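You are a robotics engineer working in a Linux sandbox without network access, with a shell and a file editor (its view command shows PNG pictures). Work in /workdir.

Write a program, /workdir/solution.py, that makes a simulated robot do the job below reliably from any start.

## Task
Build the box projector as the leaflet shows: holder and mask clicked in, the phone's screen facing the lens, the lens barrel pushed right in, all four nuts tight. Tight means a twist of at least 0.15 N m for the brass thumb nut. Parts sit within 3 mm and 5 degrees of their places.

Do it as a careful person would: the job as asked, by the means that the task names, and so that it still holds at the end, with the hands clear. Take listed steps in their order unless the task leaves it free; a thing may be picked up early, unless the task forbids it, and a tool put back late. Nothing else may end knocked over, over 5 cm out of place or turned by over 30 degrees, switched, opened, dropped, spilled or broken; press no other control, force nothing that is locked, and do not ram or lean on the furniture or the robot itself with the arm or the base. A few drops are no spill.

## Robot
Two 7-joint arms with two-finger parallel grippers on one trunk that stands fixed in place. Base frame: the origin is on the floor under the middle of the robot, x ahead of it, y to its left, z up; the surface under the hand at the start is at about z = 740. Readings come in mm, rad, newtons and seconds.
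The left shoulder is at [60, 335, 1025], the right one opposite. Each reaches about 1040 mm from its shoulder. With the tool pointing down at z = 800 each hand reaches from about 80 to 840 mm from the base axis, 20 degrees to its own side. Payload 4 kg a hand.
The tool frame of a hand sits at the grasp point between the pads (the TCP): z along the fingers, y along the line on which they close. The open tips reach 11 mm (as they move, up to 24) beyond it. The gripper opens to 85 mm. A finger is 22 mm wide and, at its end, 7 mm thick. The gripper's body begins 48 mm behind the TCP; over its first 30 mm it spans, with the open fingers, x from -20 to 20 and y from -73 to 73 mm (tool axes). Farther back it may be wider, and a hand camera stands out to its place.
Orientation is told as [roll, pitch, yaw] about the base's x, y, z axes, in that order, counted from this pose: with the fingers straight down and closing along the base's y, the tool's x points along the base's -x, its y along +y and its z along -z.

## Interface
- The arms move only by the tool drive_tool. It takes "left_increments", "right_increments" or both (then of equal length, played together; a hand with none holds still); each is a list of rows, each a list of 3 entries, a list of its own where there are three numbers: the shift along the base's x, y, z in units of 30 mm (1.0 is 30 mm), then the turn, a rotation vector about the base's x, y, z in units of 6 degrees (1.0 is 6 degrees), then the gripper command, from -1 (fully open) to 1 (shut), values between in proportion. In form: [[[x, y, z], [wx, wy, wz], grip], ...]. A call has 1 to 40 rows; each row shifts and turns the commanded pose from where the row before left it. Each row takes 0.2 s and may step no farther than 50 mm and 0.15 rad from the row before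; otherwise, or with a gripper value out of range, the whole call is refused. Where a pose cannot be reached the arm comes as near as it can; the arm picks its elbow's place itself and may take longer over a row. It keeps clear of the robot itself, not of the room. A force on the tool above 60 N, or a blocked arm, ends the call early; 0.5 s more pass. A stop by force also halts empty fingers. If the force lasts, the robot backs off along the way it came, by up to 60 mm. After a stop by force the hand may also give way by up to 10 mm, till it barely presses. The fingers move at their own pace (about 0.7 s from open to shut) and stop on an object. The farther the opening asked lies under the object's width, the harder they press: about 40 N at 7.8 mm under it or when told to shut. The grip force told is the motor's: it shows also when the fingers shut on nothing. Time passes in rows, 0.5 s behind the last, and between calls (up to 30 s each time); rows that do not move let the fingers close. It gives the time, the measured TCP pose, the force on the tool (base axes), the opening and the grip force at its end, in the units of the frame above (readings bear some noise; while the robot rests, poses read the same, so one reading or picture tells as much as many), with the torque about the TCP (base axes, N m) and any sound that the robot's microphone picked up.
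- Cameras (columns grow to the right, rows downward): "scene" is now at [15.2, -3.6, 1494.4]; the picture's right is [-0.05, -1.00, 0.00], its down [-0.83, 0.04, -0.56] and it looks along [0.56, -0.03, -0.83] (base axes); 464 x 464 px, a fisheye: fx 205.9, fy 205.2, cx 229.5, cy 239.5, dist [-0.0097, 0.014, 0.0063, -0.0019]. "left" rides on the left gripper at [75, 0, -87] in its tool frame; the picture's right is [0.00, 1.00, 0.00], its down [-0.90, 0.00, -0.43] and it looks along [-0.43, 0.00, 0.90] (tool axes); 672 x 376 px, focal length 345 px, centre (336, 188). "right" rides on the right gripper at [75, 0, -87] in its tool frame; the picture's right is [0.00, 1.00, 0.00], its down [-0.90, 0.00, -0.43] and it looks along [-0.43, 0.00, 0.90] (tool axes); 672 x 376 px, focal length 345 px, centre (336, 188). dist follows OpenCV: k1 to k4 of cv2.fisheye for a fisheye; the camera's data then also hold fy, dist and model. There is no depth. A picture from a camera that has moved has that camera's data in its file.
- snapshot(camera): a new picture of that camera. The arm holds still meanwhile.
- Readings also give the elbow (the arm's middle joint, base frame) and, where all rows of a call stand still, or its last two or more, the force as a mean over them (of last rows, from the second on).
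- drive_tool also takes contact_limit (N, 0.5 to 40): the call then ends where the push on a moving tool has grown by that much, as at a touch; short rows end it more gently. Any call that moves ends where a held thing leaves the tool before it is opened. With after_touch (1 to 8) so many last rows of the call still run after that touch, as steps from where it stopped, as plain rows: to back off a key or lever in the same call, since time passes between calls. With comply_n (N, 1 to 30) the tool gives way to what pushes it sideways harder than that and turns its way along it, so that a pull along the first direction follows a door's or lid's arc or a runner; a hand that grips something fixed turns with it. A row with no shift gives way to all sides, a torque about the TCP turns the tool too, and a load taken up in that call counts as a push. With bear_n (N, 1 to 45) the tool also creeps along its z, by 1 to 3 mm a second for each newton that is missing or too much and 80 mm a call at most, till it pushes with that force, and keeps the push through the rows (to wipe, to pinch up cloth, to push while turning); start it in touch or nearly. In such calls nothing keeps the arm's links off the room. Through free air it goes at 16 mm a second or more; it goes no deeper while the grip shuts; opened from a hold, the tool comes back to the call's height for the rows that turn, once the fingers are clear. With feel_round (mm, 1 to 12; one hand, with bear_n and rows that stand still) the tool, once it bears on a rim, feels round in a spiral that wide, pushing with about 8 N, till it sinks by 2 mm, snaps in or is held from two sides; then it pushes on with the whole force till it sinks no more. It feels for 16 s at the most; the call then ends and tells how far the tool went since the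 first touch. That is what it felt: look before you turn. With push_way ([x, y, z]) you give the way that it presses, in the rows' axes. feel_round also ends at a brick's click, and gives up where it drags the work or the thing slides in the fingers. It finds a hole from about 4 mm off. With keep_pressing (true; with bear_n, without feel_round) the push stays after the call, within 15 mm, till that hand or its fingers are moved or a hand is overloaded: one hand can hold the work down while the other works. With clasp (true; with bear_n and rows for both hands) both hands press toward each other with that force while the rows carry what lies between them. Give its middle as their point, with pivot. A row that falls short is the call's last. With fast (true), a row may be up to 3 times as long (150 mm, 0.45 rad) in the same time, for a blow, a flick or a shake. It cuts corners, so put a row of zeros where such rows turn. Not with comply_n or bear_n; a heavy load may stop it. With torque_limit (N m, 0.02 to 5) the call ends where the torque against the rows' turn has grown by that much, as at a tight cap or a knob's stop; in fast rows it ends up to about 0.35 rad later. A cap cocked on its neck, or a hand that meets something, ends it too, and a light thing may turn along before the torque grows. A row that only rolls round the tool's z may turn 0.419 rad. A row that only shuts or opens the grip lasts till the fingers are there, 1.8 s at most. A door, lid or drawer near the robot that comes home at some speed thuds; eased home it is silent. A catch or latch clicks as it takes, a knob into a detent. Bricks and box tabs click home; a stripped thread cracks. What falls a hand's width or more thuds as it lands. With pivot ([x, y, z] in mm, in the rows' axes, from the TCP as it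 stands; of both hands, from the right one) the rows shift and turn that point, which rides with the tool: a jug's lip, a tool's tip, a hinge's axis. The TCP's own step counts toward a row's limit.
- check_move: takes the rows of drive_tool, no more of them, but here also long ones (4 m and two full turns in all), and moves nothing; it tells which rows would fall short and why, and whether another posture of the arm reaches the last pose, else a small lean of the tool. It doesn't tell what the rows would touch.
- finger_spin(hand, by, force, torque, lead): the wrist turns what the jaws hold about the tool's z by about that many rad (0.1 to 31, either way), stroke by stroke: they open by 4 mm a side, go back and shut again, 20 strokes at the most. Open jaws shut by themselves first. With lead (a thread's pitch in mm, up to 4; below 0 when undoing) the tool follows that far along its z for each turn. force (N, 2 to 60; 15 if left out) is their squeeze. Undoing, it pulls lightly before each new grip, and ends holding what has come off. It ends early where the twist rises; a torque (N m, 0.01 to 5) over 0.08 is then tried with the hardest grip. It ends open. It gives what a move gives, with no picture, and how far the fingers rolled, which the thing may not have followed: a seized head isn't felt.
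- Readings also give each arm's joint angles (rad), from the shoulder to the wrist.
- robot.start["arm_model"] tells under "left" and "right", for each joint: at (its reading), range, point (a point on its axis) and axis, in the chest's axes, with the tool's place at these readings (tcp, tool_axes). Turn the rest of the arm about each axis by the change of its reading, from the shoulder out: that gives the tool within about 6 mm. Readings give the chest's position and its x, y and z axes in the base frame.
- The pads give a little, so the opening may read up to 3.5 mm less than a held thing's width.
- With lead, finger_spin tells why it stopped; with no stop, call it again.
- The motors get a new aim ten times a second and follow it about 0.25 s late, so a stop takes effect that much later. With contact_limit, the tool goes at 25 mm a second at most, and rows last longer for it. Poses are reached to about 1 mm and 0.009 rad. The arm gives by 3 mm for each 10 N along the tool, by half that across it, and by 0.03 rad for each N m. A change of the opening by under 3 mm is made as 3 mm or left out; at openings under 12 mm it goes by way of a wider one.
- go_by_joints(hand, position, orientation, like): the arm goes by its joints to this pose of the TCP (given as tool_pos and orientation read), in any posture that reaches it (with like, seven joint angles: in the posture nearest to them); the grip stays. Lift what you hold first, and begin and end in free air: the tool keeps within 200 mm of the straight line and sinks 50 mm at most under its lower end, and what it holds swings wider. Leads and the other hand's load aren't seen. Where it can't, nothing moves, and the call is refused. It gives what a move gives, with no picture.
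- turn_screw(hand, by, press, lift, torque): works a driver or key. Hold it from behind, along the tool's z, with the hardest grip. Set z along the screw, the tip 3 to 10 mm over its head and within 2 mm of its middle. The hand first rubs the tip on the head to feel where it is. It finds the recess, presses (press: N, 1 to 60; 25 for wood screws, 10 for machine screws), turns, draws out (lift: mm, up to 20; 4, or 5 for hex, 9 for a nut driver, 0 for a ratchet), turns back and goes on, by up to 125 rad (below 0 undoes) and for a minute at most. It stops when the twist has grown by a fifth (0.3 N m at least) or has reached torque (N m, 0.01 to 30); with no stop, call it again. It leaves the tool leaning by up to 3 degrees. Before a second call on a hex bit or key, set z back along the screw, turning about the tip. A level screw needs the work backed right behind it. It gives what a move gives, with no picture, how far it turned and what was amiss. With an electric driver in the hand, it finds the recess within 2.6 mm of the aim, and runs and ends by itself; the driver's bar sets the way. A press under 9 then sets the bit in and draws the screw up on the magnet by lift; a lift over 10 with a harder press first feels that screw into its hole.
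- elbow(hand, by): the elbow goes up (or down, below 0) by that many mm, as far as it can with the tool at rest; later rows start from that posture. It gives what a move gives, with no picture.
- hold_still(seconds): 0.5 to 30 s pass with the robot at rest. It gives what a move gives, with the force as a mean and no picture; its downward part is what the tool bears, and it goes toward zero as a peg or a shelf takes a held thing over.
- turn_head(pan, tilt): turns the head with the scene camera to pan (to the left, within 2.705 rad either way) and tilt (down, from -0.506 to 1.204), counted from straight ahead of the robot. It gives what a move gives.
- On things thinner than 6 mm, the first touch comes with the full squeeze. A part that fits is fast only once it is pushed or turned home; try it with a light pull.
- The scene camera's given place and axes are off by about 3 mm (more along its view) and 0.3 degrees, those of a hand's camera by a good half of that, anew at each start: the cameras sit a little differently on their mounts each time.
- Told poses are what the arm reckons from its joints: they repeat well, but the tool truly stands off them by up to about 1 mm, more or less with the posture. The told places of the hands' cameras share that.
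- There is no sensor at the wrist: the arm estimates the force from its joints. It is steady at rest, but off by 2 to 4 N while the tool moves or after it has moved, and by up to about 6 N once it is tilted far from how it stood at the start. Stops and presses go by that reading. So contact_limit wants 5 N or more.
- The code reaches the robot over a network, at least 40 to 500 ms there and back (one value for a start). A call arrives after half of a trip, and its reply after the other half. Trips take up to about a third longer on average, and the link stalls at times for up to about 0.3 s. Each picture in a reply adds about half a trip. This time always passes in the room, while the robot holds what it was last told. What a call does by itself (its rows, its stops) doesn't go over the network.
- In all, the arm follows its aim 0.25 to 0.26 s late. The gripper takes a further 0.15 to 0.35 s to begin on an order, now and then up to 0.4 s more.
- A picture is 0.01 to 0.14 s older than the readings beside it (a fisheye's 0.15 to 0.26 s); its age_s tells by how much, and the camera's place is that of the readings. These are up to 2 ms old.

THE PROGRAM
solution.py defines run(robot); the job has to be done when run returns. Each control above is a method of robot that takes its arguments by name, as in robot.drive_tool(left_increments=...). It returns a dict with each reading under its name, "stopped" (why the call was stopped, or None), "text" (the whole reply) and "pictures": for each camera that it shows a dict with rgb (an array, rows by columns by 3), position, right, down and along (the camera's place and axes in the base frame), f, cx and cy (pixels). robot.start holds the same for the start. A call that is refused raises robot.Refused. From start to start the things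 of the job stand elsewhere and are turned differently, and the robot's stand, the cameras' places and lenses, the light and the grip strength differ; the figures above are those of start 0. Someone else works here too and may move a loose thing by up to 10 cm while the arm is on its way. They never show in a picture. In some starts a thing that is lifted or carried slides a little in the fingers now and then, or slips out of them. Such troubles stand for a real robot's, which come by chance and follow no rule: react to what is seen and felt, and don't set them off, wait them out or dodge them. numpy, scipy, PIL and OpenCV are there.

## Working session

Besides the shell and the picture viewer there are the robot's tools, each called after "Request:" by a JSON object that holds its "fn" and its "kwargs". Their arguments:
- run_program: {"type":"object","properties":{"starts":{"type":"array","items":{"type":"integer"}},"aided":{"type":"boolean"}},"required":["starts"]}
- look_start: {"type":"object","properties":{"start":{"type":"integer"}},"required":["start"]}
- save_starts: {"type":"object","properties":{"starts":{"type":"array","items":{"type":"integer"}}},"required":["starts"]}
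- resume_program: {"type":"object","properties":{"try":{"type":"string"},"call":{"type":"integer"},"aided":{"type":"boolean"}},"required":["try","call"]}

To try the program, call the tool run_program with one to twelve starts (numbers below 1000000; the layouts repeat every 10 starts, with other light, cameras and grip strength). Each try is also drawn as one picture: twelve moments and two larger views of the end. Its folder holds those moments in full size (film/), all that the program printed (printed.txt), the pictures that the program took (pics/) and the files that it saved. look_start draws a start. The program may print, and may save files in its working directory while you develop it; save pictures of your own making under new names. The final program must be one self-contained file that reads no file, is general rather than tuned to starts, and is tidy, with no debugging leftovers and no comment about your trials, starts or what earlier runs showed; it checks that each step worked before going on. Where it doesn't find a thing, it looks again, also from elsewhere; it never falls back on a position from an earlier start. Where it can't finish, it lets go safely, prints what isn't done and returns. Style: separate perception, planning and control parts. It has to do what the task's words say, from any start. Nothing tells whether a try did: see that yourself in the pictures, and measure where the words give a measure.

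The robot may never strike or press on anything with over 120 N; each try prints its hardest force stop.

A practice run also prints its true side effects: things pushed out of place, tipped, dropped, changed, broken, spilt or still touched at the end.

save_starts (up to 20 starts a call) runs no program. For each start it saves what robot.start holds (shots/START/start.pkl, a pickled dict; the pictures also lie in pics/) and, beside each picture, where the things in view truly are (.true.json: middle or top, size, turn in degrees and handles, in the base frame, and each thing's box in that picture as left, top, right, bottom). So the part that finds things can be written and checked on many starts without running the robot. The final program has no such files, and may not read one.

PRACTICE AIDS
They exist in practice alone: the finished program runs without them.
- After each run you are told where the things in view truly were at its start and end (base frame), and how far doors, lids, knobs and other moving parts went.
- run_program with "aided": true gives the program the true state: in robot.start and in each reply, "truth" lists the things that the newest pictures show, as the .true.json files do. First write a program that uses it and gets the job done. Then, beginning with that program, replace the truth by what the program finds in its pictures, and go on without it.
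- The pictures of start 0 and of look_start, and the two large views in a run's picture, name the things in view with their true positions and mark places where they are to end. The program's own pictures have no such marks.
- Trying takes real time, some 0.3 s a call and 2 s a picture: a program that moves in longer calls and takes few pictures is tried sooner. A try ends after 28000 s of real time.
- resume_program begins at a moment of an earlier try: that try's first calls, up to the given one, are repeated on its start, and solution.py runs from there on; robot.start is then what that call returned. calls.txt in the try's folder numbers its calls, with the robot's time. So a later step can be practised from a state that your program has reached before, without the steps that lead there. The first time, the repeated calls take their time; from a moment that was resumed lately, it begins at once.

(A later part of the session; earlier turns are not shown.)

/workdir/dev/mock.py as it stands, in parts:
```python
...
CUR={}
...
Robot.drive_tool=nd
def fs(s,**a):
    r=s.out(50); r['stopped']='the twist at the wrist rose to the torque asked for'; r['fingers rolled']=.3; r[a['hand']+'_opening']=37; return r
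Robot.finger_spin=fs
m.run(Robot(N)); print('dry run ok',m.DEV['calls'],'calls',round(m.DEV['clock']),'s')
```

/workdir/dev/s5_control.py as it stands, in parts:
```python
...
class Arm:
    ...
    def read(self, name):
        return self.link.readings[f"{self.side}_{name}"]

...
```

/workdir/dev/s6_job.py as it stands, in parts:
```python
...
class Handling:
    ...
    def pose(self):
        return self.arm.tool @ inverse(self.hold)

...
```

```bash
cd /workdir/dev; cat s6_job*
```

```text
@dataclass(eq=False)
class Part:
    """pushes: how often it has been put into its seat."""
    kind: Kind
    pose: np.ndarray
    seated: bool = False
    pushes: int = 0

    @property
    def solid(self):
        return Solid(self.kind.shape.boxes, self.pose)


class Workplace:
    """The two arms, what they know of the table, and how they look it over.
    lost: parts as they were last known; refuted: those of them that a close look did not show."""

    BASE_HEIGHT = 761.0
    AREA = box((-595, 595), (-365, 215), 0)

    def __init__(self, robot):
        self.link = Link(robot)
        self.arms = self.left, self.right = [Arm(self.link, side) for side in ("left", "right")]
        self.base = Solid(BASE.boxes, np.eye(4))
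        self.fixtures = [self.base, *fixtures()]
        self.parts, self.lost, self.refuted = [], [], []
        self.random = np.random.default_rng(0)

    def other(self, arm):
        return self.right if arm is self.left else self.left

    def solids(self, without=None, give=0.0):
        """All that is known to be on the table. give: how far loose parts may be brushed aside."""
        parts = [part for part in self.parts if part is not without]
        return self.fixtures + [Solid(part.kind.shape.boxes + give * (not part.seated) * np.array([[1], [-1]]), part.pose) for part in parts]

    def lose(self, part):
        if part in self.parts:
            self.parts.remove(part)
            self.lost.append(part)

    def travel(self, arm, poses, load=(), without=None):
        """Through free air, high enough to pass over things that are not known yet."""
        unknown = Solid([box(3000, 3000, (TABLE_TOP, 75))], np.eye(4))
        arm.travel(poses, [arm.hand, *load], [*self.solids(without), unknown], self.other(arm))

    def rise(self, arm):
        """Takes an empty hand out to free air."""
        if arm.hand.corners(arm.tool)[:, 2].min() < SAFE_HEIGHT - 5:
            other = self.other(arm)
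            way = empty_way(arm.joints, arm.tool, round(arm.opening), [*self.solids(), Solid(other.hand.boxes, other.tool)])[1]
            if not way:
                clear = shifted(arm.tool, -30 * arm.tool[:3, 2])
                way = [arm.tool, clear, shifted(clear, max(SAFE_HEIGHT - arm.hand.corners(clear)[:, 2].min(), 0) * Z)]
            arm.drive(way[1:], 12)

    def park(self, arm):
        """Takes the hand out to its own side, open."""
        aside = inverse(arm.joints.frame) @ pose_of((380, 560 if arm is self.left else -560, 1060), tool_axes(180, 0))
        if apart(arm.tool, aside)[0] > 10:
            self.rise(arm)
            arm.open_wide()
            self.travel(arm, [aside])

    def make_room(self, arm):
        """Gets the arm ready to go anywhere. If it is in the other one's way, it is parked first."""
        self.rise(arm)
        try:
            self.park(self.other(arm))
        except Trouble:
            self.park(arm)
            self.park(self.other(arm))

    def watch(self, arm, carry, part):
        """Brings the free hand's camera to bear on the seat."""
        other = self.other(arm)
        for pose in lookouts(other.joints, arm.joints, carry, self.solids(part))[:6]:
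            try:
                note("watch", pose[:3, 3], heading_of(pose[:3, 0]))  #DEV
                return self.travel(other, [pose])
            except Trouble:
                continue

    def tour(self, arm, poses):
        """Views from those of the poses that the arm can get to."""
        self.make_room(arm)
        arm.open_wide()
        views = []
        for pose in poses:
            try:
                self.travel(arm, [pose])
            except Trouble as trouble:
                note("view skipped", pose[:3, 3], trouble)  #DEV
                continue
            views.append(arm.look())
        return views

    def base_sightings(self):
        for arm in self.arms:
            yield arm.look()
        for arm, x, y in ((self.left, 560, 100), (self.left, 420, 250), (self.right, 560, -150), (self.right, 420, -300)):
            self.park(self.other(arm))
            self.travel(arm, [viewpoint((x, y, self.BASE_HEIGHT), 430, 180, 0)])
            yield arm.look()

    def get_bearings(self):
        """Finds the base plate, and measures each arm and its camera against it. Returns the views taken."""
        sightings = (find_base(view, self.BASE_HEIGHT) for view in self.base_sightings())
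        base = next((pose for pose in sightings if pose is not None), None)
        if base is None:
            raise Trouble("the base plate is not found")
        for arm in self.arms:
            arm.joints.frame = pose_of(base[:3, 3], turn(Z, heading_of(base[:3, 0])))
        taken = []
        for arm, flank in ((self.left, 0), (self.right, 180)):
            stations = ((300, 270, 0), (280, flank, 25), (290, 90, 45), (260, 90, 15), (300, 270, 15))
            views = self.tour(arm, [viewpoint(np.zeros(3), *station) for station in stations])
            arm.mount, plate = calibrate(views)
            note("calibrated", arm.side, difference(arm.mount, arm.told_mount), difference(plate, np.eye(4)))  #DEV
            arm.joints.frame = arm.joints.frame @ plate
            for view in views:
                view.mount, view.tool = arm.mount, inverse(plate) @ view.tool
            arm.wood = wood_colour(views)
            for view in views:
                view.wood = arm.wood
            taken += views
        return taken

    def anchor(self, arm, view, screens):
        """Takes the arm's small errors in this posture, and any shift of the base plate, out of its frame."""
        screens = [solid for solid in screens if solid is not self.base]
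        fit = refine(BASE, np.eye(4), [view], (1.5, 1.5, 0.7, 0.05, 0.05, 0.2), screens, spans=(5, 3, 2, 2))
        note("  anchor", arm.side, difference(fit.pose, np.eye(4)), "q %.2f" % fit.quality, fit.count)  #DEV
        if fit.quality > 0.5 and fit.count > 20:
            view.tool = inverse(fit.pose) @ view.tool
            arm.joints.frame = arm.joints.frame @ fit.pose

    def look_at_box(self, arm, part, hold=None):
        """Views of a part at the box from the working hand and from the waiting one, and what may hide it."""
        other = self.other(arm)
        views = [arm.look(), other.look()]
        if hold is not None:
            part.pose = arm.tool @ inverse(hold)
        screens = self.solids(part)
        self.anchor(arm, views[0], [*screens, part.solid])
        self.anchor(other, views[1], [*screens, part.solid, Solid(arm.hand.boxes, arm.tool)])
        views[1].blocked.append(Solid(arm.hand.boxes, arm.tool))
        return views, screens

    def missing(self, kind):
        return kind.count - sum(part.kind is kind for part in self.parts)

    def rounds(self, near):
        """Ever wider rounds of views, each with the area to be searched."""
        def overhead(arm, places):
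            return self.tour(arm, [viewpoint((x, y, 0), 350, 90, 25) for x, y in places])

        if near is not None:
            x, y = np.clip(near[:2], (-400, -200), (400, 60))
            arm = self.left if x < 0 else self.right
            views = overhead(arm, [(x - 90, y - 70), (x + 90, y - 70), (x + 90, y + 30), (x - 90, y + 30)])
            views += self.tour(arm, [viewpoint((x, y, 0), 320, 270, 0)])
            yield views, box(around(x, 480), (y - 240, min(y + 240, self.AREA[1, 1])), 0)
        views = overhead(self.right, [(150, 100), (350, 100), (350, -100), (150, -130)])
        views += overhead(self.left, [(-120, 90), (-260, 60), (-400, 90), (-420, -130), (-270, -170), (-120, -130)])
        yield views, self.AREA
        views = overhead(self.left, [(0, -40), (0, -240), (-250, -260), (-500, -220), (-520, 0), (-330, -30)])
        views += overhead(self.right, [(250, -250), (480, -220), (500, 20), (250, 0)])
        yield views, self.AREA

    def check_racks(self, views):
        """Takes in those of the missing parts that stand in their racks."""
        free = [(kind, rack) for kind in KINDS for rack in kind.racks
                if self.missing(kind) and all(apart(part.pose, rack)[0] > 10 for part in self.parts)]
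        for kind, rack in free:
            screens = self.solids() + [Solid(other.shape.boxes, pose) for other, pose in free if pose is not rack]
            fits = [keep_level(kind, pose, views, screens) for pose in (rack, turned(rack, turn(Z, 180)))]
            fit = max(fits, key=lambda fit: fit.quality + 0.1 * (fit is fits[0]))
            note("rack", kind.name, [round(f.quality, 2) for f in fits], fit.count, difference(fit.pose, rack))  #DEV
            if fit.quality > 0.6 and self.missing(kind):
                self.parts.append(Part(kind, fit.pose))

    def look_for(self, kind, views, area):
        """Takes in the missing parts of a kind. What a close look has refuted twice is passed over."""
        phantoms = [part for part in self.refuted if sum(apart(part.pose, other.pose)[0] < 10 for other in self.refuted) > 1]
        things = [part.solid for part in self.parts + phantoms]
        hints = kind.racks + [part.pose for part in self.lost if part.kind is kind][-2:]
        poses = detect(kind, self.missing(kind), views, self.fixtures, things, area, hints, self.random)
        self.parts += [Part(kind, pose) for pose in poses]

    def take_inventory(self, views, area):
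        """Strikes out loose parts that are no longer where they were, and looks for the missing ones."""
        for part in [part for part in self.parts if not part.seated]:
            fit = find_again(part.kind, part.pose, views, self.solids(part))
            if fit.count > 150 and fit.quality < 0.3:
                note("gone", part.kind.name, part.pose[:3, 3], fit.quality, fit.count)  #DEV
                self.lose(part)
        self.check_racks(views)
        for kind in KINDS:
            if self.missing(kind):
                self.look_for(kind, views, area)

    def survey(self, kinds, near=None, views=()):
        """Looks for the missing parts of these kinds, first near a place if one is given."""
        views = list(views)
        for more, area in self.rounds(near):
            views += more
            self.take_inventory(views, area)
            if not any(map(self.missing, kinds)):
                return
        self.refuted.clear()


class Handling:
    """One part in one hand, from the grasp to the release."""

    TRIALS = np.array([(0, 0), (0, 0), (1.3, 0), (-1.3, 0), (0, 1.3), (0, -1.3), (1.5, 1.5), (-1.5, -1.5), (1.5, -1.5), (-1.5, 1.5)])

    def __init__(self, workplace, part, carry):
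        self.workplace, self.part, self.kind = workplace, part, part.kind
        self.arm = next(arm for arm in workplace.arms if arm.joints is carry.arm)
        self.carry = carry
        self.grasp, self.pick, self.place, self.seat = carry.grasp, carry.pick, carry.place, carry.seat
        self.hold = carry.grasp.hold
        self.held = self.handed_over = False

    @property
    def pose(self):
        return self.arm.tool @ inverse(self.hold)

    @property
    def height(self):
        """How far the part is from home, along the way in."""
        return (self.pose - self.place.pose)[:3, 3] @ self.seat.way

    def tool_at(self, height, offset=(0, 0)):
        way = self.seat.way
        return shifted(self.place.pose, height * way + offset[0] * np.cross(Y, way) + offset[1] * Y) @ self.hold

    def check_grip(self):
        if not self.arm.holds(self.grasp.width):
            raise Gone(f"the {self.kind.name} is not in the fingers")

    def shut(self):
        """A plate that is held by its edges gets half the squeeze."""
        self.arm.jaws(self.grasp.width - 4.5 if self.grasp.edgewise else 0)

    def take(self):
        """Looks at the part twice on the way down, and grasps it."""
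        workplace, arm, part, pick = self.workplace, self.arm, self.part, self.pick
        workplace.make_room(arm)
        arm.jaws(pick.opening)
        workplace.travel(arm, pick.empty[::-1] + pick.laden[1:])
        tool, clear, _ = pick.empty
        planned, correction, views = part.pose, np.eye(4), []
        for share in (1.0, 0.4):
            if not arm.drive([correction @ shifted(tool, share * (clear - tool)[:3, 3])], 12, contact_limit=10):
                raise Trouble(f"the hand met something over the {self.kind.name}")
            views.append(arm.look())
            fit = find_again(self.kind, part.pose, views, workplace.solids(part))
            note("approach", self.kind.name, difference(fit.pose, planned), "q %.2f" % fit.quality, fit.count, truth_error(self.kind, fit.pose, arm))  #DEV
            if fit.quality < 0.4 and (fit.count > 40 or share < 1):
                workplace.lose(part)
                workplace.refuted.append(part)
                raise Trouble(f"the {self.kind.name} is no longer in its place")
            part.pose = self.kind.nearest_alike(fit.pose, planned)
            correction = part.pose @ inverse(planned)
            if max(apart(part.pose, planned)) > 8:
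                raise Gone(f"the {self.kind.name} lies otherwise than it seemed")
        arm.aim = arm.told
        if not arm.feel(correction @ shifted(tool, 1.5 * self.grasp.edgewise * tool[:3, 2])):
            raise Trouble(f"the hand met something at the {self.kind.name}")
        self.shut()
        self.held = True
        self.check_grip()
        self.hold = inverse(correction @ pick.pose) @ arm.tool

    def take_over(self, giver):
        """Grasps the part while the other hand holds it out."""
        arm = self.arm
        arm.jaws(self.pick.opening)
        self.workplace.travel(arm, self.pick.empty[::-1])
        giver.sight()
        tool = self.part.pose @ self.hold
        if arm.feel(shifted(tool, -40 * tool[:3, 2])) and arm.feel(tool):
            self.shut()
        if not arm.holds(self.grasp.width):
            arm.jaws(self.pick.opening)
            arm.drive([shifted(arm.tool, -70 * tool[:3, 2])], 12)
            raise Trouble(f"the {self.kind.name} could not be handed over")
        self.held = self.handed_over = True
        self.hold = inverse(self.part.pose) @ arm.tool

    def stays_in_seat(self):
        """Whether the part was grasped in its seat. If so, it is pushed home from there."""
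        if not self.seat.holds(self.pose):
            return False
        self.place = self.carry.place = dataclasses.replace(self.pick, pose=self.kind.nearest_alike(self.seat.pose, self.pose))
        return True

    def lift(self):
        correction = self.arm.tool @ inverse(self.pick.laden[0])
        if not self.arm.drive([correction @ self.pick.laden[1]], 8, contact_limit=20):
            raise Trouble(f"the {self.kind.name} does not come free")
        self.arm.drive([correction @ self.pick.laden[2]])
        self.check_grip()

    def bring(self):
        """Carries the part to the free air over its seat."""
        load = [Solid(self.kind.shape.boxes, inverse(self.hold))]
        self.workplace.travel(self.arm, self.place.laden[::-1] + self.place.empty[1:], load, self.part)
        self.part.pose = self.pose
        self.check_grip()

    def sight(self):
        """Measures how the part sits in the hand."""
        self.check_grip()
        self.hold = between_pads(self.hold, self.grasp.hold)
        views, screens = self.workplace.look_at_box(self.arm, self.part, self.hold)
        fit = find_in_hand(self.kind, self.pose, self.arm.tool, views, screens)
        note("sight", self.kind.name, "slid", difference(fit.pose, self.pose), "off", difference(fit.pose, self.place.pose), "q %.2f" % fit.quality, fit.count, truth_error(self.kind, fit.pose, self.arm))  #DEV
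        if fit.quality < 0.35:
            raise Trouble(f"the {self.kind.name} is not seen in the hand")
        self.part.pose, self.hold = fit.pose, inverse(fit.pose) @ self.arm.tool

    def in_line(self):
        change = difference(self.pose, self.place.pose)
        return np.linalg.norm(np.cross(change[:3], self.seat.way)) < 3.2 and np.linalg.norm(change[3:]) < 3

    def line_up(self, offset):
        """Brings the part just over the mouth of its seat."""
        for _ in range(4):
            self.sight()
            shift, angle = apart(self.arm.tool, self.tool_at(self.seat.depth + 5, offset))
            self.arm.aim = self.arm.told
            if shift < 3 and angle < 1:
                break
            self.arm.feel(self.tool_at(self.seat.depth + 5, offset), 10)
        in_hand = inverse(self.hold)
        if self.seat.thread and (abs(in_hand[0, 3]) > 2.2 or abs(in_hand[0, 2]) > 0.1):
            raise Gone("the nut sits askew in the fingers")
        self.arm.move(self.tool_at(self.seat.depth + 2, offset), step=5)

    def slide(self, height, offset, limit, step):
        self.arm.feel(self.tool_at(height, offset), limit, step)
        note("  slide to", height, "at", difference(self.pose, self.place.pose), "F", self.arm.read("contact_force"))  #DEV
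        self.check_grip()
        return self.height < height + 2.2

    def enter(self, offset):
        """Slides the part in for as long as it should go freely."""
        seat = self.seat
        if seat.depth - seat.snap - seat.thread < 5:
            return True
        if not self.slide(seat.depth - 5, offset, 10, 1.5):
            return False
        if seat.depth < 20:
            return True
        self.sight()
        return self.in_line() and self.height < seat.depth - 2 and self.slide(7, offset, 10, 5)

    def push_home(self, offset):
        """Pushes with the seat's force, and again harder if the part stands proud or has not clicked."""
        seat, link = self.seat, self.workplace.link
        clicks = link.clicks
        for force in (seat.force, 1.3 * seat.force):
            self.slide(seat.thread - 3 - 0.6 * force, offset, force, 1.5)
            if seat.pocket and self.height < 7:
                self.arm.feel_round(-seat.way, force)
                note("  felt round", difference(self.pose, self.place.pose))  #DEV
            if link.clicks > clicks and self.height < 2.5:
                return True
            self.sight()
            if not self.in_line() or self.height > seat.depth - 1 + seat.thread:
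                break
            if self.height < seat.thread + (1.6 if force == seat.force and not seat.snap else 2.4 * (force > seat.force)):
                return True
        return False

    def insert(self):
        """Puts the part in; if it does not go, draws it out and tries a little to one side."""
        if self.seat.thread and self.height < self.seat.thread + 1.5:
            return
        for trial, offset in enumerate(self.TRIALS):
            if trial > 0 or self.height > self.seat.depth + 4:
                self.line_up(offset)
            if (self.height < self.seat.depth - 5 or self.enter(offset)) and self.push_home(offset):
                return
            note("RETRY")  #DEV
            if not self.arm.feel(shifted(self.arm.tool, max(self.seat.depth + 7 - self.height, 4) * self.seat.way), 15):
                raise Trouble(f"the {self.kind.name} is stuck")
        raise Trouble(f"the {self.kind.name} does not go in")

    def set_down(self):
        self.arm.feel(self.tool_at(10), 10)
        self.arm.feel(self.tool_at(-8), 6, 1.5)
        self.check_grip()
        if self.height > 4:
            raise Trouble(f"the {self.kind.name} met something on its way down")

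    def tighten(self):
        """Spins a nut until it is seen to be down and has withstood the torque twice."""
        arm, proofs = self.arm, 0
        self.held = False
        for _ in range(9):
            tight = arm.spin(0.3)
            views, screens = self.workplace.look_at_box(arm, self.part)
            fit = locate(self.kind.shape, self.part.pose, views, (1, 1, 3, 0.5, 0.5, 0.1), screens, reach=4)
            change = difference(fit.pose, self.place.pose)
            note("spun", tight, change, "q %.2f" % fit.quality, "tool", arm.tool[:3, 3], truth_error(self.kind, fit.pose, arm))  #DEV
            if fit.quality < 0.35 or np.linalg.norm(change[:2]) > 3.5:
                self.workplace.lose(self.part)
                raise Gone("the nut is off its rod")
            self.part.pose = shifted(self.place.pose, np.clip(change[2], 0, self.seat.thread) * Z)
            proofs += tight and change[2] < 2
            if proofs == 2 or SHORT_SPINS:  #DEV
                return  #DEV
            if proofs == 2:
                return
            upright = tool_axes(heading_of(-arm.tool[:3, 0]), 0)
            arm.aim = arm.told
            arm.move(pose_of((self.part.pose @ self.grasp.hold)[:3, 3] - Z, upright), step=5)
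        if proofs == 0:
            raise Trouble("the nut does not get tight")

    def release(self):
        """Opens, and draws the hand back to where it can see the part."""
        arm = self.arm
        if self.held:
            self.part.pose = self.pose
            arm.jaws(self.place.opening)
            self.held = False
        tool, clear, _ = self.place.empty
        arm.move(shifted(arm.tool, (clear - tool)[:3, 3]), step=12)

    def is_home(self):
        """Whether the part is seen in its seat. Each further push home makes up for some doubt in the pictures."""
        views, screens = self.workplace.look_at_box(self.arm, self.part)
        fit = find_seated(self.kind, self.place.pose, views, screens)
        shift, angle = apart(fit.pose, self.place.pose)
        note("HOME", self.kind.name, difference(fit.pose, self.place.pose), "q %.2f" % fit.quality, fit.count, truth_error(self.kind, self.place.pose, self.arm))  #DEV
        doubt = min(self.part.pushes, 2)
        home = fit.quality > 0.4 - 0.07 * doubt and shift < 2.8 + 0.7 * doubt and angle < 4.5 + doubt
        home = home or bool(SHORT_SPINS and self.seat.thread)  #DEV
        self.part.pose = self.place.pose if home else fit.pose
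        self.part.pushes += 1
        return home

    def put_back(self):
        """After a trouble: returns a part that is still in the hand to where it was taken from."""
        arm, seat = self.arm, self.seat
        if apart(self.pose, self.pick.pose)[0] > 10:
            if seat is not None and seat.height_of(self.pose) < seat.depth + 10:
                arm.feel(shifted(arm.tool, (seat.depth + 14 - self.height) * seat.way), 15)
            lowest = apply(self.pose, self.kind.shape.corners)[:, 2].min()
            arm.feel(shifted(arm.tool, max(SAFE_HEIGHT - lowest, 0) * Z), 20)
            self.place, self.seat = self.pick, Seat(self.kind, self.pick.pose)
            self.workplace.park(self.workplace.other(arm))
            self.bring()
            self.set_down()
        self.place = self.pick
        self.release()

    def let_go(self):
        """Opens the hand; a part that is still in it is first lowered onto what lies below."""
        arm = self.arm
        if arm.holds(self.grasp.width):
            arm.feel(shifted(arm.tool, (TABLE_TOP - self.pose[2, 3]) * Z), 6, 3)
        self.part.pose, self.held = self.pose, False
        arm.jaws(min(max(self.pick.opening, arm.opening + 8), FULL_OPENING))
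        self.workplace.lose(self.part)


class Builder:
    """Goes through the leaflet, and deals with what goes wrong."""

    ATTEMPTS = 12

    def __init__(self, robot):
        self.workplace = Workplace(robot)
        self.left_to_do = leaflet_steps()
        self.handling = None

    def choose(self, seat):
        """A loose part for the seat, and the first carry on its way there."""
        workplace = self.workplace
        arms = [arm.joints for arm in workplace.arms]
        loose = [part for part in workplace.parts if part.kind is seat.kind and not part.seated]
        for give, plan in itertools.product((0, 5), (best_carry, plan_regrasp, plan_handover)):
            options = [(part, plan(arms, part.pose, seat, workplace.solids(part, give))) for part in loose]
            options = [option for option in options if option[1] is not None]
            if options:
                return min(options, key=lambda option: option[1].cost)
        for part in loose:
            workplace.lose(part)
        raise Trouble(f"no way to bring a {seat.kind.name} to its place" if loose else f"no {seat.kind.name} is found")

    def fetch(self, part, carry, seat):
        """Takes the part, hands it over if need be, and brings it over the place where it is to be left."""
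        first = self.handling = Handling(self.workplace, part, carry)
        note("CARRY", seat.kind.name, first.arm.side, part.pose[:3, 3], "->", first.place.pose[:3, 3], "cost %.1f" % carry.cost, carry.grasp.width, "onward" if carry.onward else "")  #DEV
        first.take()
        if carry.seat is seat and first.stays_in_seat():
            return
        first.lift()
        dev_drop(self, "lift")  #DEV
        first.bring()
        dev_drop(self, "hover")  #DEV
        if carry.onward is not None:
            second = Handling(self.workplace, part, carry.onward)
            second.take_over(first)
            self.handling = second
            first.release()
            self.workplace.park(first.arm)
            second.bring()

    def leave(self, seat):
        """Puts the fetched part into its seat, or down at a stop on the way there. True if it is home."""
        handling, part = self.handling, self.handling.part
        if handling.seat is not seat:
            handling.set_down()
            handling.release()
            part.pose = laid_flat(part.kind.shape, part.pose)
            return False
        self.workplace.watch(handling.arm, handling.carry, part)
        if seat.way @ Z < 0.5 and seat.height_of(handling.pose) > seat.depth:
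            handling.arm.feel(handling.place.laden[1], 10)
        handling.insert()
        if seat.thread:
            handling.tighten()
        handling.release()
        part.seated = handling.is_home()
        return part.seated

    def recover(self, trouble):
        """Frees the hand safely."""
        handling, arm = self.handling, self.handling.arm
        arm.wait()
        arm.aim = arm.told
        holding = handling.held and arm.holds(handling.grasp.width)
        if not isinstance(trouble, Gone) and holding == handling.held:
            arm.joints.shunned.append((handling.place if holding else handling.pick).empty[0])
        if holding and not handling.handed_over:
            with contextlib.suppress(Trouble):
                handling.put_back()
        if handling.held:
            handling.let_go()
        self.workplace.rise(arm)

    def fill(self, seat):
        near = None
        for _ in range(self.ATTEMPTS):
            self.handling = None
            try:
                if self.workplace.missing(seat.kind):
                    self.workplace.survey([seat.kind], near)
                self.fetch(*self.choose(seat), seat)
                if self.leave(seat):
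                    return
            except Trouble as trouble:
                note("TROUBLE", trouble)  #DEV
                print(f"Trying again: {trouble}.")
                near = self.handling and self.handling.part.pose[:3, 3]
                if self.handling:
                    self.recover(trouble)
        raise Trouble(f"the {seat.kind.name} could not be fitted")

    def build(self):
        self.workplace.survey(KINDS, views=self.workplace.get_bearings())
        while self.left_to_do:
            self.fill(self.left_to_do[0])
            self.left_to_do.pop(0)

    def clear_hands(self):
        for arm in self.workplace.arms:
            try:
                self.workplace.make_room(self.workplace.other(arm))
            except Trouble as trouble:
                print(f"The {arm.side} hand stays where it is: {trouble}.")


def run(robot):
    builder = Builder(robot)
    try:
        builder.build()
        print("The projector is built.")
    except Trouble as trouble:
        print(f"Stopped: {trouble}. Not done: {', '.join(seat.kind.name for seat in builder.left_to_do)}.")
    builder.clear_hands()
    note("END real", time.time() - DEV["t0"])  #DEV
```

```bash
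cd /workdir/dev; python - <<'E'
s=open('mock.py').read()
s=s.replace("def fs(s,**a):\n","def fs(s,**a):\n    h=CUR['h']; h.part.pose=h.place.pose.copy()\n")
open('mock.py','w').write(s)
E
OMP_NUM_THREADS=1 timeout 300 python mock.py 0 2>&1 | tail -12; cat devlog.py; cat s5_control.py
```

```text
The projector is built.
dry run ok 770 calls 1389 s


import pickle, time
np.set_printoptions(precision=2, suppress=True, linewidth=220)
LOG = open("log.txt", "w")
SHORT_SPINS = False
def dev_drop(builder, when): pass
DEV = {"n": 0, "calls": 0, "truth": None, "t0": time.time(), "clock": 0}
def note(*a):
    print("[%d %.0f %.0f %.0f]" % (DEV["calls"], DEV["clock"], time.time() - DEV["t0"], time.process_time()), *a, file=LOG, flush=True)
def log_call(name, arguments, reply):
    DEV["calls"] += 1
    DEV["clock"] = reply.get("clock", DEV["clock"])
    if reply.get("truth"): DEV["truth"] = reply["truth"]
    extra = [l for l in reply["text"].split("\n") if not l.startswith(("left_", "right_", "chest", "head", "clock", "left joints", "right joints"))]
    side = arguments.get("hand") or arguments.get("camera") or ("left" if "left_increments" in arguments else "right")
    if name not in ("snapshot", "hold_still"):
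        opts = {k: v for k, v in arguments.items() if k not in ("left_increments", "right_increments", "hand", "position", "orientation", "like", "push_way")}
        if name == "go_by_joints": opts = "dq %.2f" % np.abs(np.array(arguments["like"]) - reply[side + "_joint angles"]).max()
        note("  .", name[:5], side[0], opts or "", reply[side + "_tool_pos"], "F", reply[side + "_contact_force"], "T", reply[side + "_ft_torque"], "o", reply[side + "_opening"], "q", np.array(reply[side + "_joint angles"]), [e[:60] if "changed by as much" in e else e[:300] for e in extra] or "")
def log_view(arm, view):
    view.name = "v%03d" % DEV["n"]; DEV["n"] += 1
    pickle.dump(dict(rgb=view.rgb, f=view.focal, cx=view.centre[0] + .5, cy=view.centre[1] + .5, tool=view.tool, mount=view.mount, opening=view.opening,
                     wood=view.wood, side=arm.side, frame=arm.joints.frame, truth=DEV["truth"]), open(view.name + ".pkl", "wb"))
    note("  . look", arm.side[0], view.name)
def truth_of(word, near=None, frame=None):
    ts = [t for t in DEV["truth"] or [] if word in t["name"]]
    if not ts: return None
    f = (lambda c: np.array(c)) if frame is None else (lambda c: apply(inverse(frame), c))
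    if near is not None: ts.sort(key=lambda t: np.linalg.norm(f(t["centre"]) - near))
    return f(ts[0]["centre"]), ts[0]["yaw"], ts[0]["tilt"]
WORDS = {"holder": "holder", "phone": "phone", "mask": "mask", "post": "post", "blue panel": "blue", "plain red panel": "plain", "lens panel": "lens panel", "lens barrel": "barrel", "lid": "lid", "nut": "nut"}
def truth_error(kind, pose, arm):
    ts = [t for t in DEV["truth"] or [] if WORDS[kind.name] in t["name"] and (kind.name != "phone" or "holder" not in t["name"])]
    if not ts: return ""
    base = [t for t in DEV["truth"] if t["name"] == "projector base"]
    if base: DEV["base"] = pose_of((*base[0]["centre"][:2], 761), turn(Z, -90))
    cs = [apply(inverse(DEV.get("base", arm.joints.frame)), t["centre"]) - pose[:3, 3] for t in ts]
    k = int(np.argmin(np.linalg.norm(cs, axis=1)))
    return "TRUE-fit %s yaw %s tilt %s" % (cs[k].round(1), ts[k]["yaw"], ts[k]["tilt"])


# ======================================================================================
# Control
# ======================================================================================

class Link:
    """The robot's calls and its latest readings."""

    def __init__(self, robot):
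        self.robot = robot
        self.readings = robot.start
        self.clicks = 0

    def call(self, name, **arguments):
        try:
            reply = getattr(self.robot, name)(**arguments)
        except self.robot.Refused as refusal:
            raise Trouble(f"{name} was refused: {refusal}") from None
        if "left_tool_pos" in reply:
            self.readings = reply
        self.clicks += any("heard" in line and ("snap" in line or "click" in line) for line in reply["text"].splitlines())
        log_call(name, arguments, reply)  #DEV
        return reply


class Arm:
    """One arm, moved in the frame of the base plate."""

    def __init__(self, link, side):
        self.link, self.side = link, side
        start = link.readings
        chest = pose_of(start["chest position"], np.transpose(start["chest axes"]))
        self.joints = Kinematics(start["arm_model"][side], chest, self.told)
        self.joints.side = side  #DEV
        self.mount = pose_of(CAMERA_AT, self.told[:3, :3].T @ camera_axes(start["pictures"][side]))
        self.told_mount = self.mount  #DEV
        self.wood = USUAL_WOOD
        self.at_rest = True
        self.take_stock()

    def take_stock(self):
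        """Further moves count from where the hand and its fingers are."""
        self.aim = self.told
        self.grip = 1.0 if self.read("grasp_force") > 5 else 1 - 2 * min(self.opening / FULL_OPENING, 1)

    def read(self, name):
        return self.link.readings[f"{self.side}_{name}"]

    @property
    def told(self):
        return pose_of(self.read("tool_pos"), Rotation.from_euler("xyz", self.read("orientation")).as_matrix() @ TOOL_DOWN)

    @property
    def tool(self):
        return inverse(self.joints.frame) @ self.told

    @property
    def angles(self):
        return np.array(self.read("joint angles"))

    @property
    def opening(self):
        return self.read("opening")

    @property
    def hand(self):
        return hand_solid(round(self.opening))

    def holds(self, width):
        return max(width - 4.5, width / 2) < self.opening < width + 3

    def look(self):
        if not self.at_rest:
            self.wait()
        picture = self.link.call("snapshot", camera=self.side)["pictures"][self.side]
        view = View(picture, self.tool, self.mount, self.opening, self.wood)
        log_view(self, view)  #DEV
        return view

    def drive(self, poses, step=25.0, angle=5.0, rest=0, **options):
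        """Goes through the poses on straight lines, then rests for some rows. False if it was stopped."""
        aims = list(along([self.aim, *(self.joints.frame @ pose for pose in poses)], step, angle))
        aims += aims[-1:] * rest
        changes = [difference(b, a) for a, b in zip(aims, aims[1:])]
        rows = [[(change[:3] / 30).tolist(), (change[3:] / 6).tolist(), float(self.grip)] for change in changes]
        self.at_rest = False
        for first in range(0, len(rows), 40):
            reply = self.link.call("drive_tool", **{f"{self.side}_increments": rows[first:first + 40]}, **options)
            if reply["stopped"] or "out of reach" in reply["text"]:
                self.aim = self.told
                return False
        self.aim = aims[-1]
        return True

    def move(self, *poses, step=25.0, rest=0):
        if not self.drive(poses, step, rest=rest) and apart(self.tool, poses[-1])[0] > 4:
            raise Trouble("the arm did not get there")

    def feel(self, pose, limit=8.0, step=5.0):
        """Goes to the pose unless it meets something on the way. True if it got there."""
        return self.drive([pose], step, contact_limit=limit)

    def feel_round(self, way, force):
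        """Presses along the way and feels round in a small spiral, until the load has sunk or is held."""
        self.drive([], rest=2, bear_n=force, feel_round=3, push_way=(self.joints.frame[:3, :3] @ way).tolist())
        self.aim = self.told

    def jaws(self, opening):
        self.grip = 1 - 2 * opening / FULL_OPENING
        self.drive([], rest=1)

    def open_wide(self):
        if self.opening < FULL_OPENING - 3:
            self.jaws(FULL_OPENING)

    def spin(self, torque):
        """Screws on with the fingers. True if the nut withstood the torque, or most of it."""
        self.at_rest = False
        reply = self.link.call("finger_spin", hand=self.side, by=31, force=15, torque=torque, lead=1.0)
        self.aim, self.grip = self.told, 1 - 2 * self.opening / FULL_OPENING
        reason = reply["stopped"] or ""
        slipped = re.search(r"too hard.* ([\d.]+) N m", reason)
        if reason and not slipped and "torque asked for" not in reason:
            raise Trouble(f"the nut cannot be turned: {reason}")
        return bool(reason) and (not slipped or float(slipped[1]) > 0.7 * torque)

    def wait(self, seconds=0.9):
        self.link.call("hold_still", seconds=seconds)
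        self.at_rest = True

    def go_by_joints(self, angles, pose=None, halvings=2):
        """Where the robot refuses the move, it is made in halves, and at last by rows along the same path."""
        pose = self.joints.forward(angles)[0] if pose is None else pose
        told = self.joints.frame @ pose
        orientation = Rotation.from_matrix(told[:3, :3] @ TOOL_DOWN).as_euler("xyz")
        self.at_rest = False
        try:
            reply = self.link.call("go_by_joints", hand=self.side, position=told[:3, 3].tolist(),
                                   orientation=orientation.tolist(), like=angles.tolist())
        except Trouble as trouble:
            note("REFUSED", trouble, self.angles, angles)  #DEV
            if halvings == 0:
                return self.move(*self.joints.forward(np.linspace(self.angles, angles, 8))[1:-1], pose)
            self.go_by_joints((self.angles + angles) / 2, None, halvings - 1)
            return self.go_by_joints(angles, pose, halvings - 1)
        self.aim = told
        if reply["stopped"] or apart(self.told, told)[0] > 4:
            self.aim = self.told
            raise Trouble(f"the arm was stopped on its way: {reply['stopped']}")

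    def travel(self, poses, solids, obstacles, other):
        """Goes through free air to the first of the poses, in a posture that suits them all."""
        strain, angles = self.joints.posture(np.array(poses))
        if strain == np.inf:
            raise Trouble("out of reach")
        obstacles = [*obstacles, Solid(other.hand.boxes, other.tool)]
        *stops, last = joint_route(self.joints, self.angles, angles[0], solids, obstacles, other.joints.skeleton(other.angles))
        for stop in stops:
            self.go_by_joints(stop)
        self.go_by_joints(last, poses[0])
```

Request:
{"fn": "run_program", "kwargs": {"starts": [120,121,122,123], "aided": false}}

```text
start 120: the program ran to its end; ended at 3008 s after 941 calls; force stops 0; side effects: none; picture: runs/018_start120/film.png
truly, at the start (base frame, mm): white phone middle [715.0, -50.0, 778.0], turned 180.0 degrees; grooved corner post middle [394.0, 454.0, 750.0], turned -84.0 degrees; grooved corner post middle [410.0, 410.0, 780.0], turned 63.0 degrees; grooved corner post middle [539.0, 504.0, 789.0], turned 108.0 degrees; grooved corner post middle [342.0, 140.0, 780.0], turned 80.0 degrees; long blue panel middle [736.0, -280.0, 787.0], turned -90.0 degrees; long blue panel middle [692.0, -280.0, 787.0], turned -90.0 degrees; plain red panel middle [646.0, -310.0, 787.0], turned -90.0 degrees; red lens panel middle [575.0, -310.0, 787.0], turned -90.0 degrees; lens barrel middle [511.0, -170.0, 782.0], turned -90.0 degrees; projector lid middle [662.0, 377.0, 761.0], turned -90.0 degrees; teal phone holder middle [710.0, 130.0, 765.0], turned 0.0 degrees; black light mask middle [492.0, -310.0, 790.0], turned 0.0 degrees; brass thumb nut middle [480.0, 266.0,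 756.0], turned -54.0 degrees; brass thumb nut middle [526.0, 323.0, 756.0], turned 13.0 degrees; brass thumb nut middle [645.0, 204.0, 756.0], turned -167.0 degrees
truly, at the end (base frame, mm): grooved corner post middle [487.0, 150.0, 798.0], turned 90.0 degrees; long blue panel middle [487.0, 53.0, 799.0], turned -90.0 degrees; projector lid middle [557.0, 52.0, 850.0], turned -90.0 degrees; brass thumb nut middle [628.0, 150.0, 849.0], turned -118.0 degrees; brass thumb nut middle [488.0, 150.0, 849.0], turned -26.0 degrees
Trying again: the plain red panel is no longer in its place.
Trying again: the plain red panel is no longer in its place.
Trying again: the plain red panel is no longer in its place.
Trying again: the nut is not in the fingers.
The projector is built.

start 121: the program ran to its end; ended at 2262 s after 853 calls; force stops 0; side effects: none; picture: runs/018_start121/film.png
truly, at the start (base frame, mm): white phone middle [765.0, 50.0, 778.0], turned 180.0 degrees; grooved corner post middle [550.0, 567.0, 789.0], turned -90.0 degrees; grooved corner post middle [461.0, 605.0, 780.0], turned -41.0 degrees; grooved corner post middle [495.0, 485.0, 780.0], turned 18.0 degrees; grooved corner post middle [624.0, 398.0, 789.0], turned -28.0 degrees; long blue panel middle [786.0, -180.0, 787.0], turned -90.0 degrees; long blue panel middle [742.0, -180.0, 787.0], turned -90.0 degrees; plain red panel middle [696.0, -210.0, 787.0], turned -90.0 degrees; red lens panel middle [625.0, -210.0, 787.0], turned -90.0 degrees; lens barrel middle [561.0, -70.0, 782.0], turned -90.0 degrees; projector lid middle [676.0, 544.0, 761.0], turned -88.0 degrees; teal phone holder middle [766.0, 186.0, 765.0], turned -23.0 degrees; black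 light mask middle [542.0, -210.0, 790.0], turned 0.0 degrees; brass thumb nut middle [495.0, 333.0, 747.0], turned -166.0 degrees; brass thumb nut middle [594.0, 347.0, 756.0], turned -100.0 degrees; brass thumb nut middle [644.0, 333.0, 756.0], turned -141.0 degrees
truly, at the end (base frame, mm): grooved corner post middle [540.0, 254.0, 798.0], turned 180.0 degrees; grooved corner post middle [539.0, 58.0, 798.0], turned -90.0 degrees; long blue panel middle [540.0, 156.0, 799.0], turned -90.0 degrees; projector lid middle [610.0, 156.0, 850.0], turned 89.0 degrees; brass thumb nut middle [540.0, 254.0, 849.0], turned 2.0 degrees; brass thumb nut middle [680.0, 254.0, 849.0], turned -145.0 degrees
Trying again: the arm was stopped on its way: stopped (right hand): the held thing left the tool; the commanded pose is now the measured one.
Trying again: the nut is not in the fingers.
The projector is built.

start 122: the program ran to its end; ended at 2220 s after 793 calls; force stops 0; side effects: none; picture: runs/018_start122/film.png
truly, at the start (base frame, mm): white phone middle [715.0, -150.0, 778.0], turned 179.0 degrees; grooved corner post middle [418.0, 366.0, 780.0], turned 141.0 degrees; grooved corner post middle [444.0, 320.0, 780.0], turned -57.0 degrees; grooved corner post middle [423.0, 250.0, 780.0], turned 14.0 degrees; grooved corner post middle [406.0, 137.0, 750.0], turned -101.0 degrees; long blue panel middle [736.0, -380.0, 787.0], turned -90.0 degrees; long blue panel middle [692.0, -380.0, 787.0], turned -90.0 degrees; plain red panel middle [646.0, -410.0, 787.0], turned -90.0 degrees; red lens panel middle [575.0, -410.0, 787.0], turned -90.0 degrees; lens barrel middle [511.0, -270.0, 782.0], turned -90.0 degrees;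 projector lid middle [662.0, 277.0, 761.0], turned -90.0 degrees; teal phone holder middle [710.0, 30.0, 765.0], turned 0.0 degrees; black light mask middle [492.0, -410.0, 790.0], turned 0.0 degrees; brass thumb nut middle [358.0, 115.0, 747.0], turned -133.0 degrees; brass thumb nut middle [546.0, 123.0, 756.0], turned -90.0 degrees; brass thumb nut middle [602.0, 123.0, 756.0], turned -90.0 degrees
truly, at the end (base frame, mm): grooved corner post middle [490.0, -143.0, 798.0], turned 90.0 degrees; long blue panel middle [490.0, -45.0, 799.0], turned -90.0 degrees; projector lid middle [559.0, -46.0, 850.0], turned -90.0 degrees; brass thumb nut middle [629.0, 53.0, 849.0], turned 157.0 degrees; brass thumb nut middle [489.0, 53.0, 849.0], turned 143.0 degrees
The projector is built.

start 123: the program ran to its end; ended at 2218 s after 775 calls; force stops 0; side effects: none; picture: runs/018_start123/film.png
truly, at the start (base frame, mm): white phone middle [765.0, 0.0, 778.0], turned 180.0 degrees; grooved corner post middle [550.0, 517.0, 789.0], turned -90.0 degrees; grooved corner post middle [491.0, 502.0, 780.0], turned 16.0 degrees; grooved corner post middle [481.0, 423.0, 780.0], turned -157.0 degrees; grooved corner post middle [388.0, 171.0, 780.0], turned -162.0 degrees; long blue panel middle [786.0, -230.0, 787.0], turned -90.0 degrees; long blue panel middle [742.0, -230.0, 787.0], turned -90.0 degrees; plain red panel middle [696.0, -260.0, 787.0], turned -90.0 degrees; red lens panel middle [625.0, -260.0, 787.0], turned -90.0 degrees; lens barrel middle [561.0, -120.0, 782.0], turned -90.0 degrees; projector lid middle [714.0, 505.0, 761.0], turned 52.0 degrees; teal phone holder middle [760.0, 180.0, 765.0], turned 0.0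 degrees; black light mask middle [542.0, -260.0, 790.0], turned 0.0 degrees; brass thumb nut middle [427.0, 301.0, 747.0], turned 139.0 degrees; brass thumb nut middle [591.0, 283.0, 756.0], turned -147.0 degrees; brass thumb nut middle [652.0, 273.0, 756.0], turned -90.0 degrees
truly, at the end (base frame, mm): grooved corner post middle [539.0, 204.0, 798.0], turned -180.0 degrees; grooved corner post middle [539.0, 8.0, 798.0], turned -180.0 degrees; long blue panel middle [539.0, 106.0, 799.0], turned -90.0 degrees; projector lid middle [609.0, 105.0, 850.0], turned -90.0 degrees; brass thumb nut middle [539.0, 204.0, 849.0], turned 10.0 degrees; brass thumb nut middle [679.0, 204.0, 849.0], turned 103.0 degrees
The projector is built.
```

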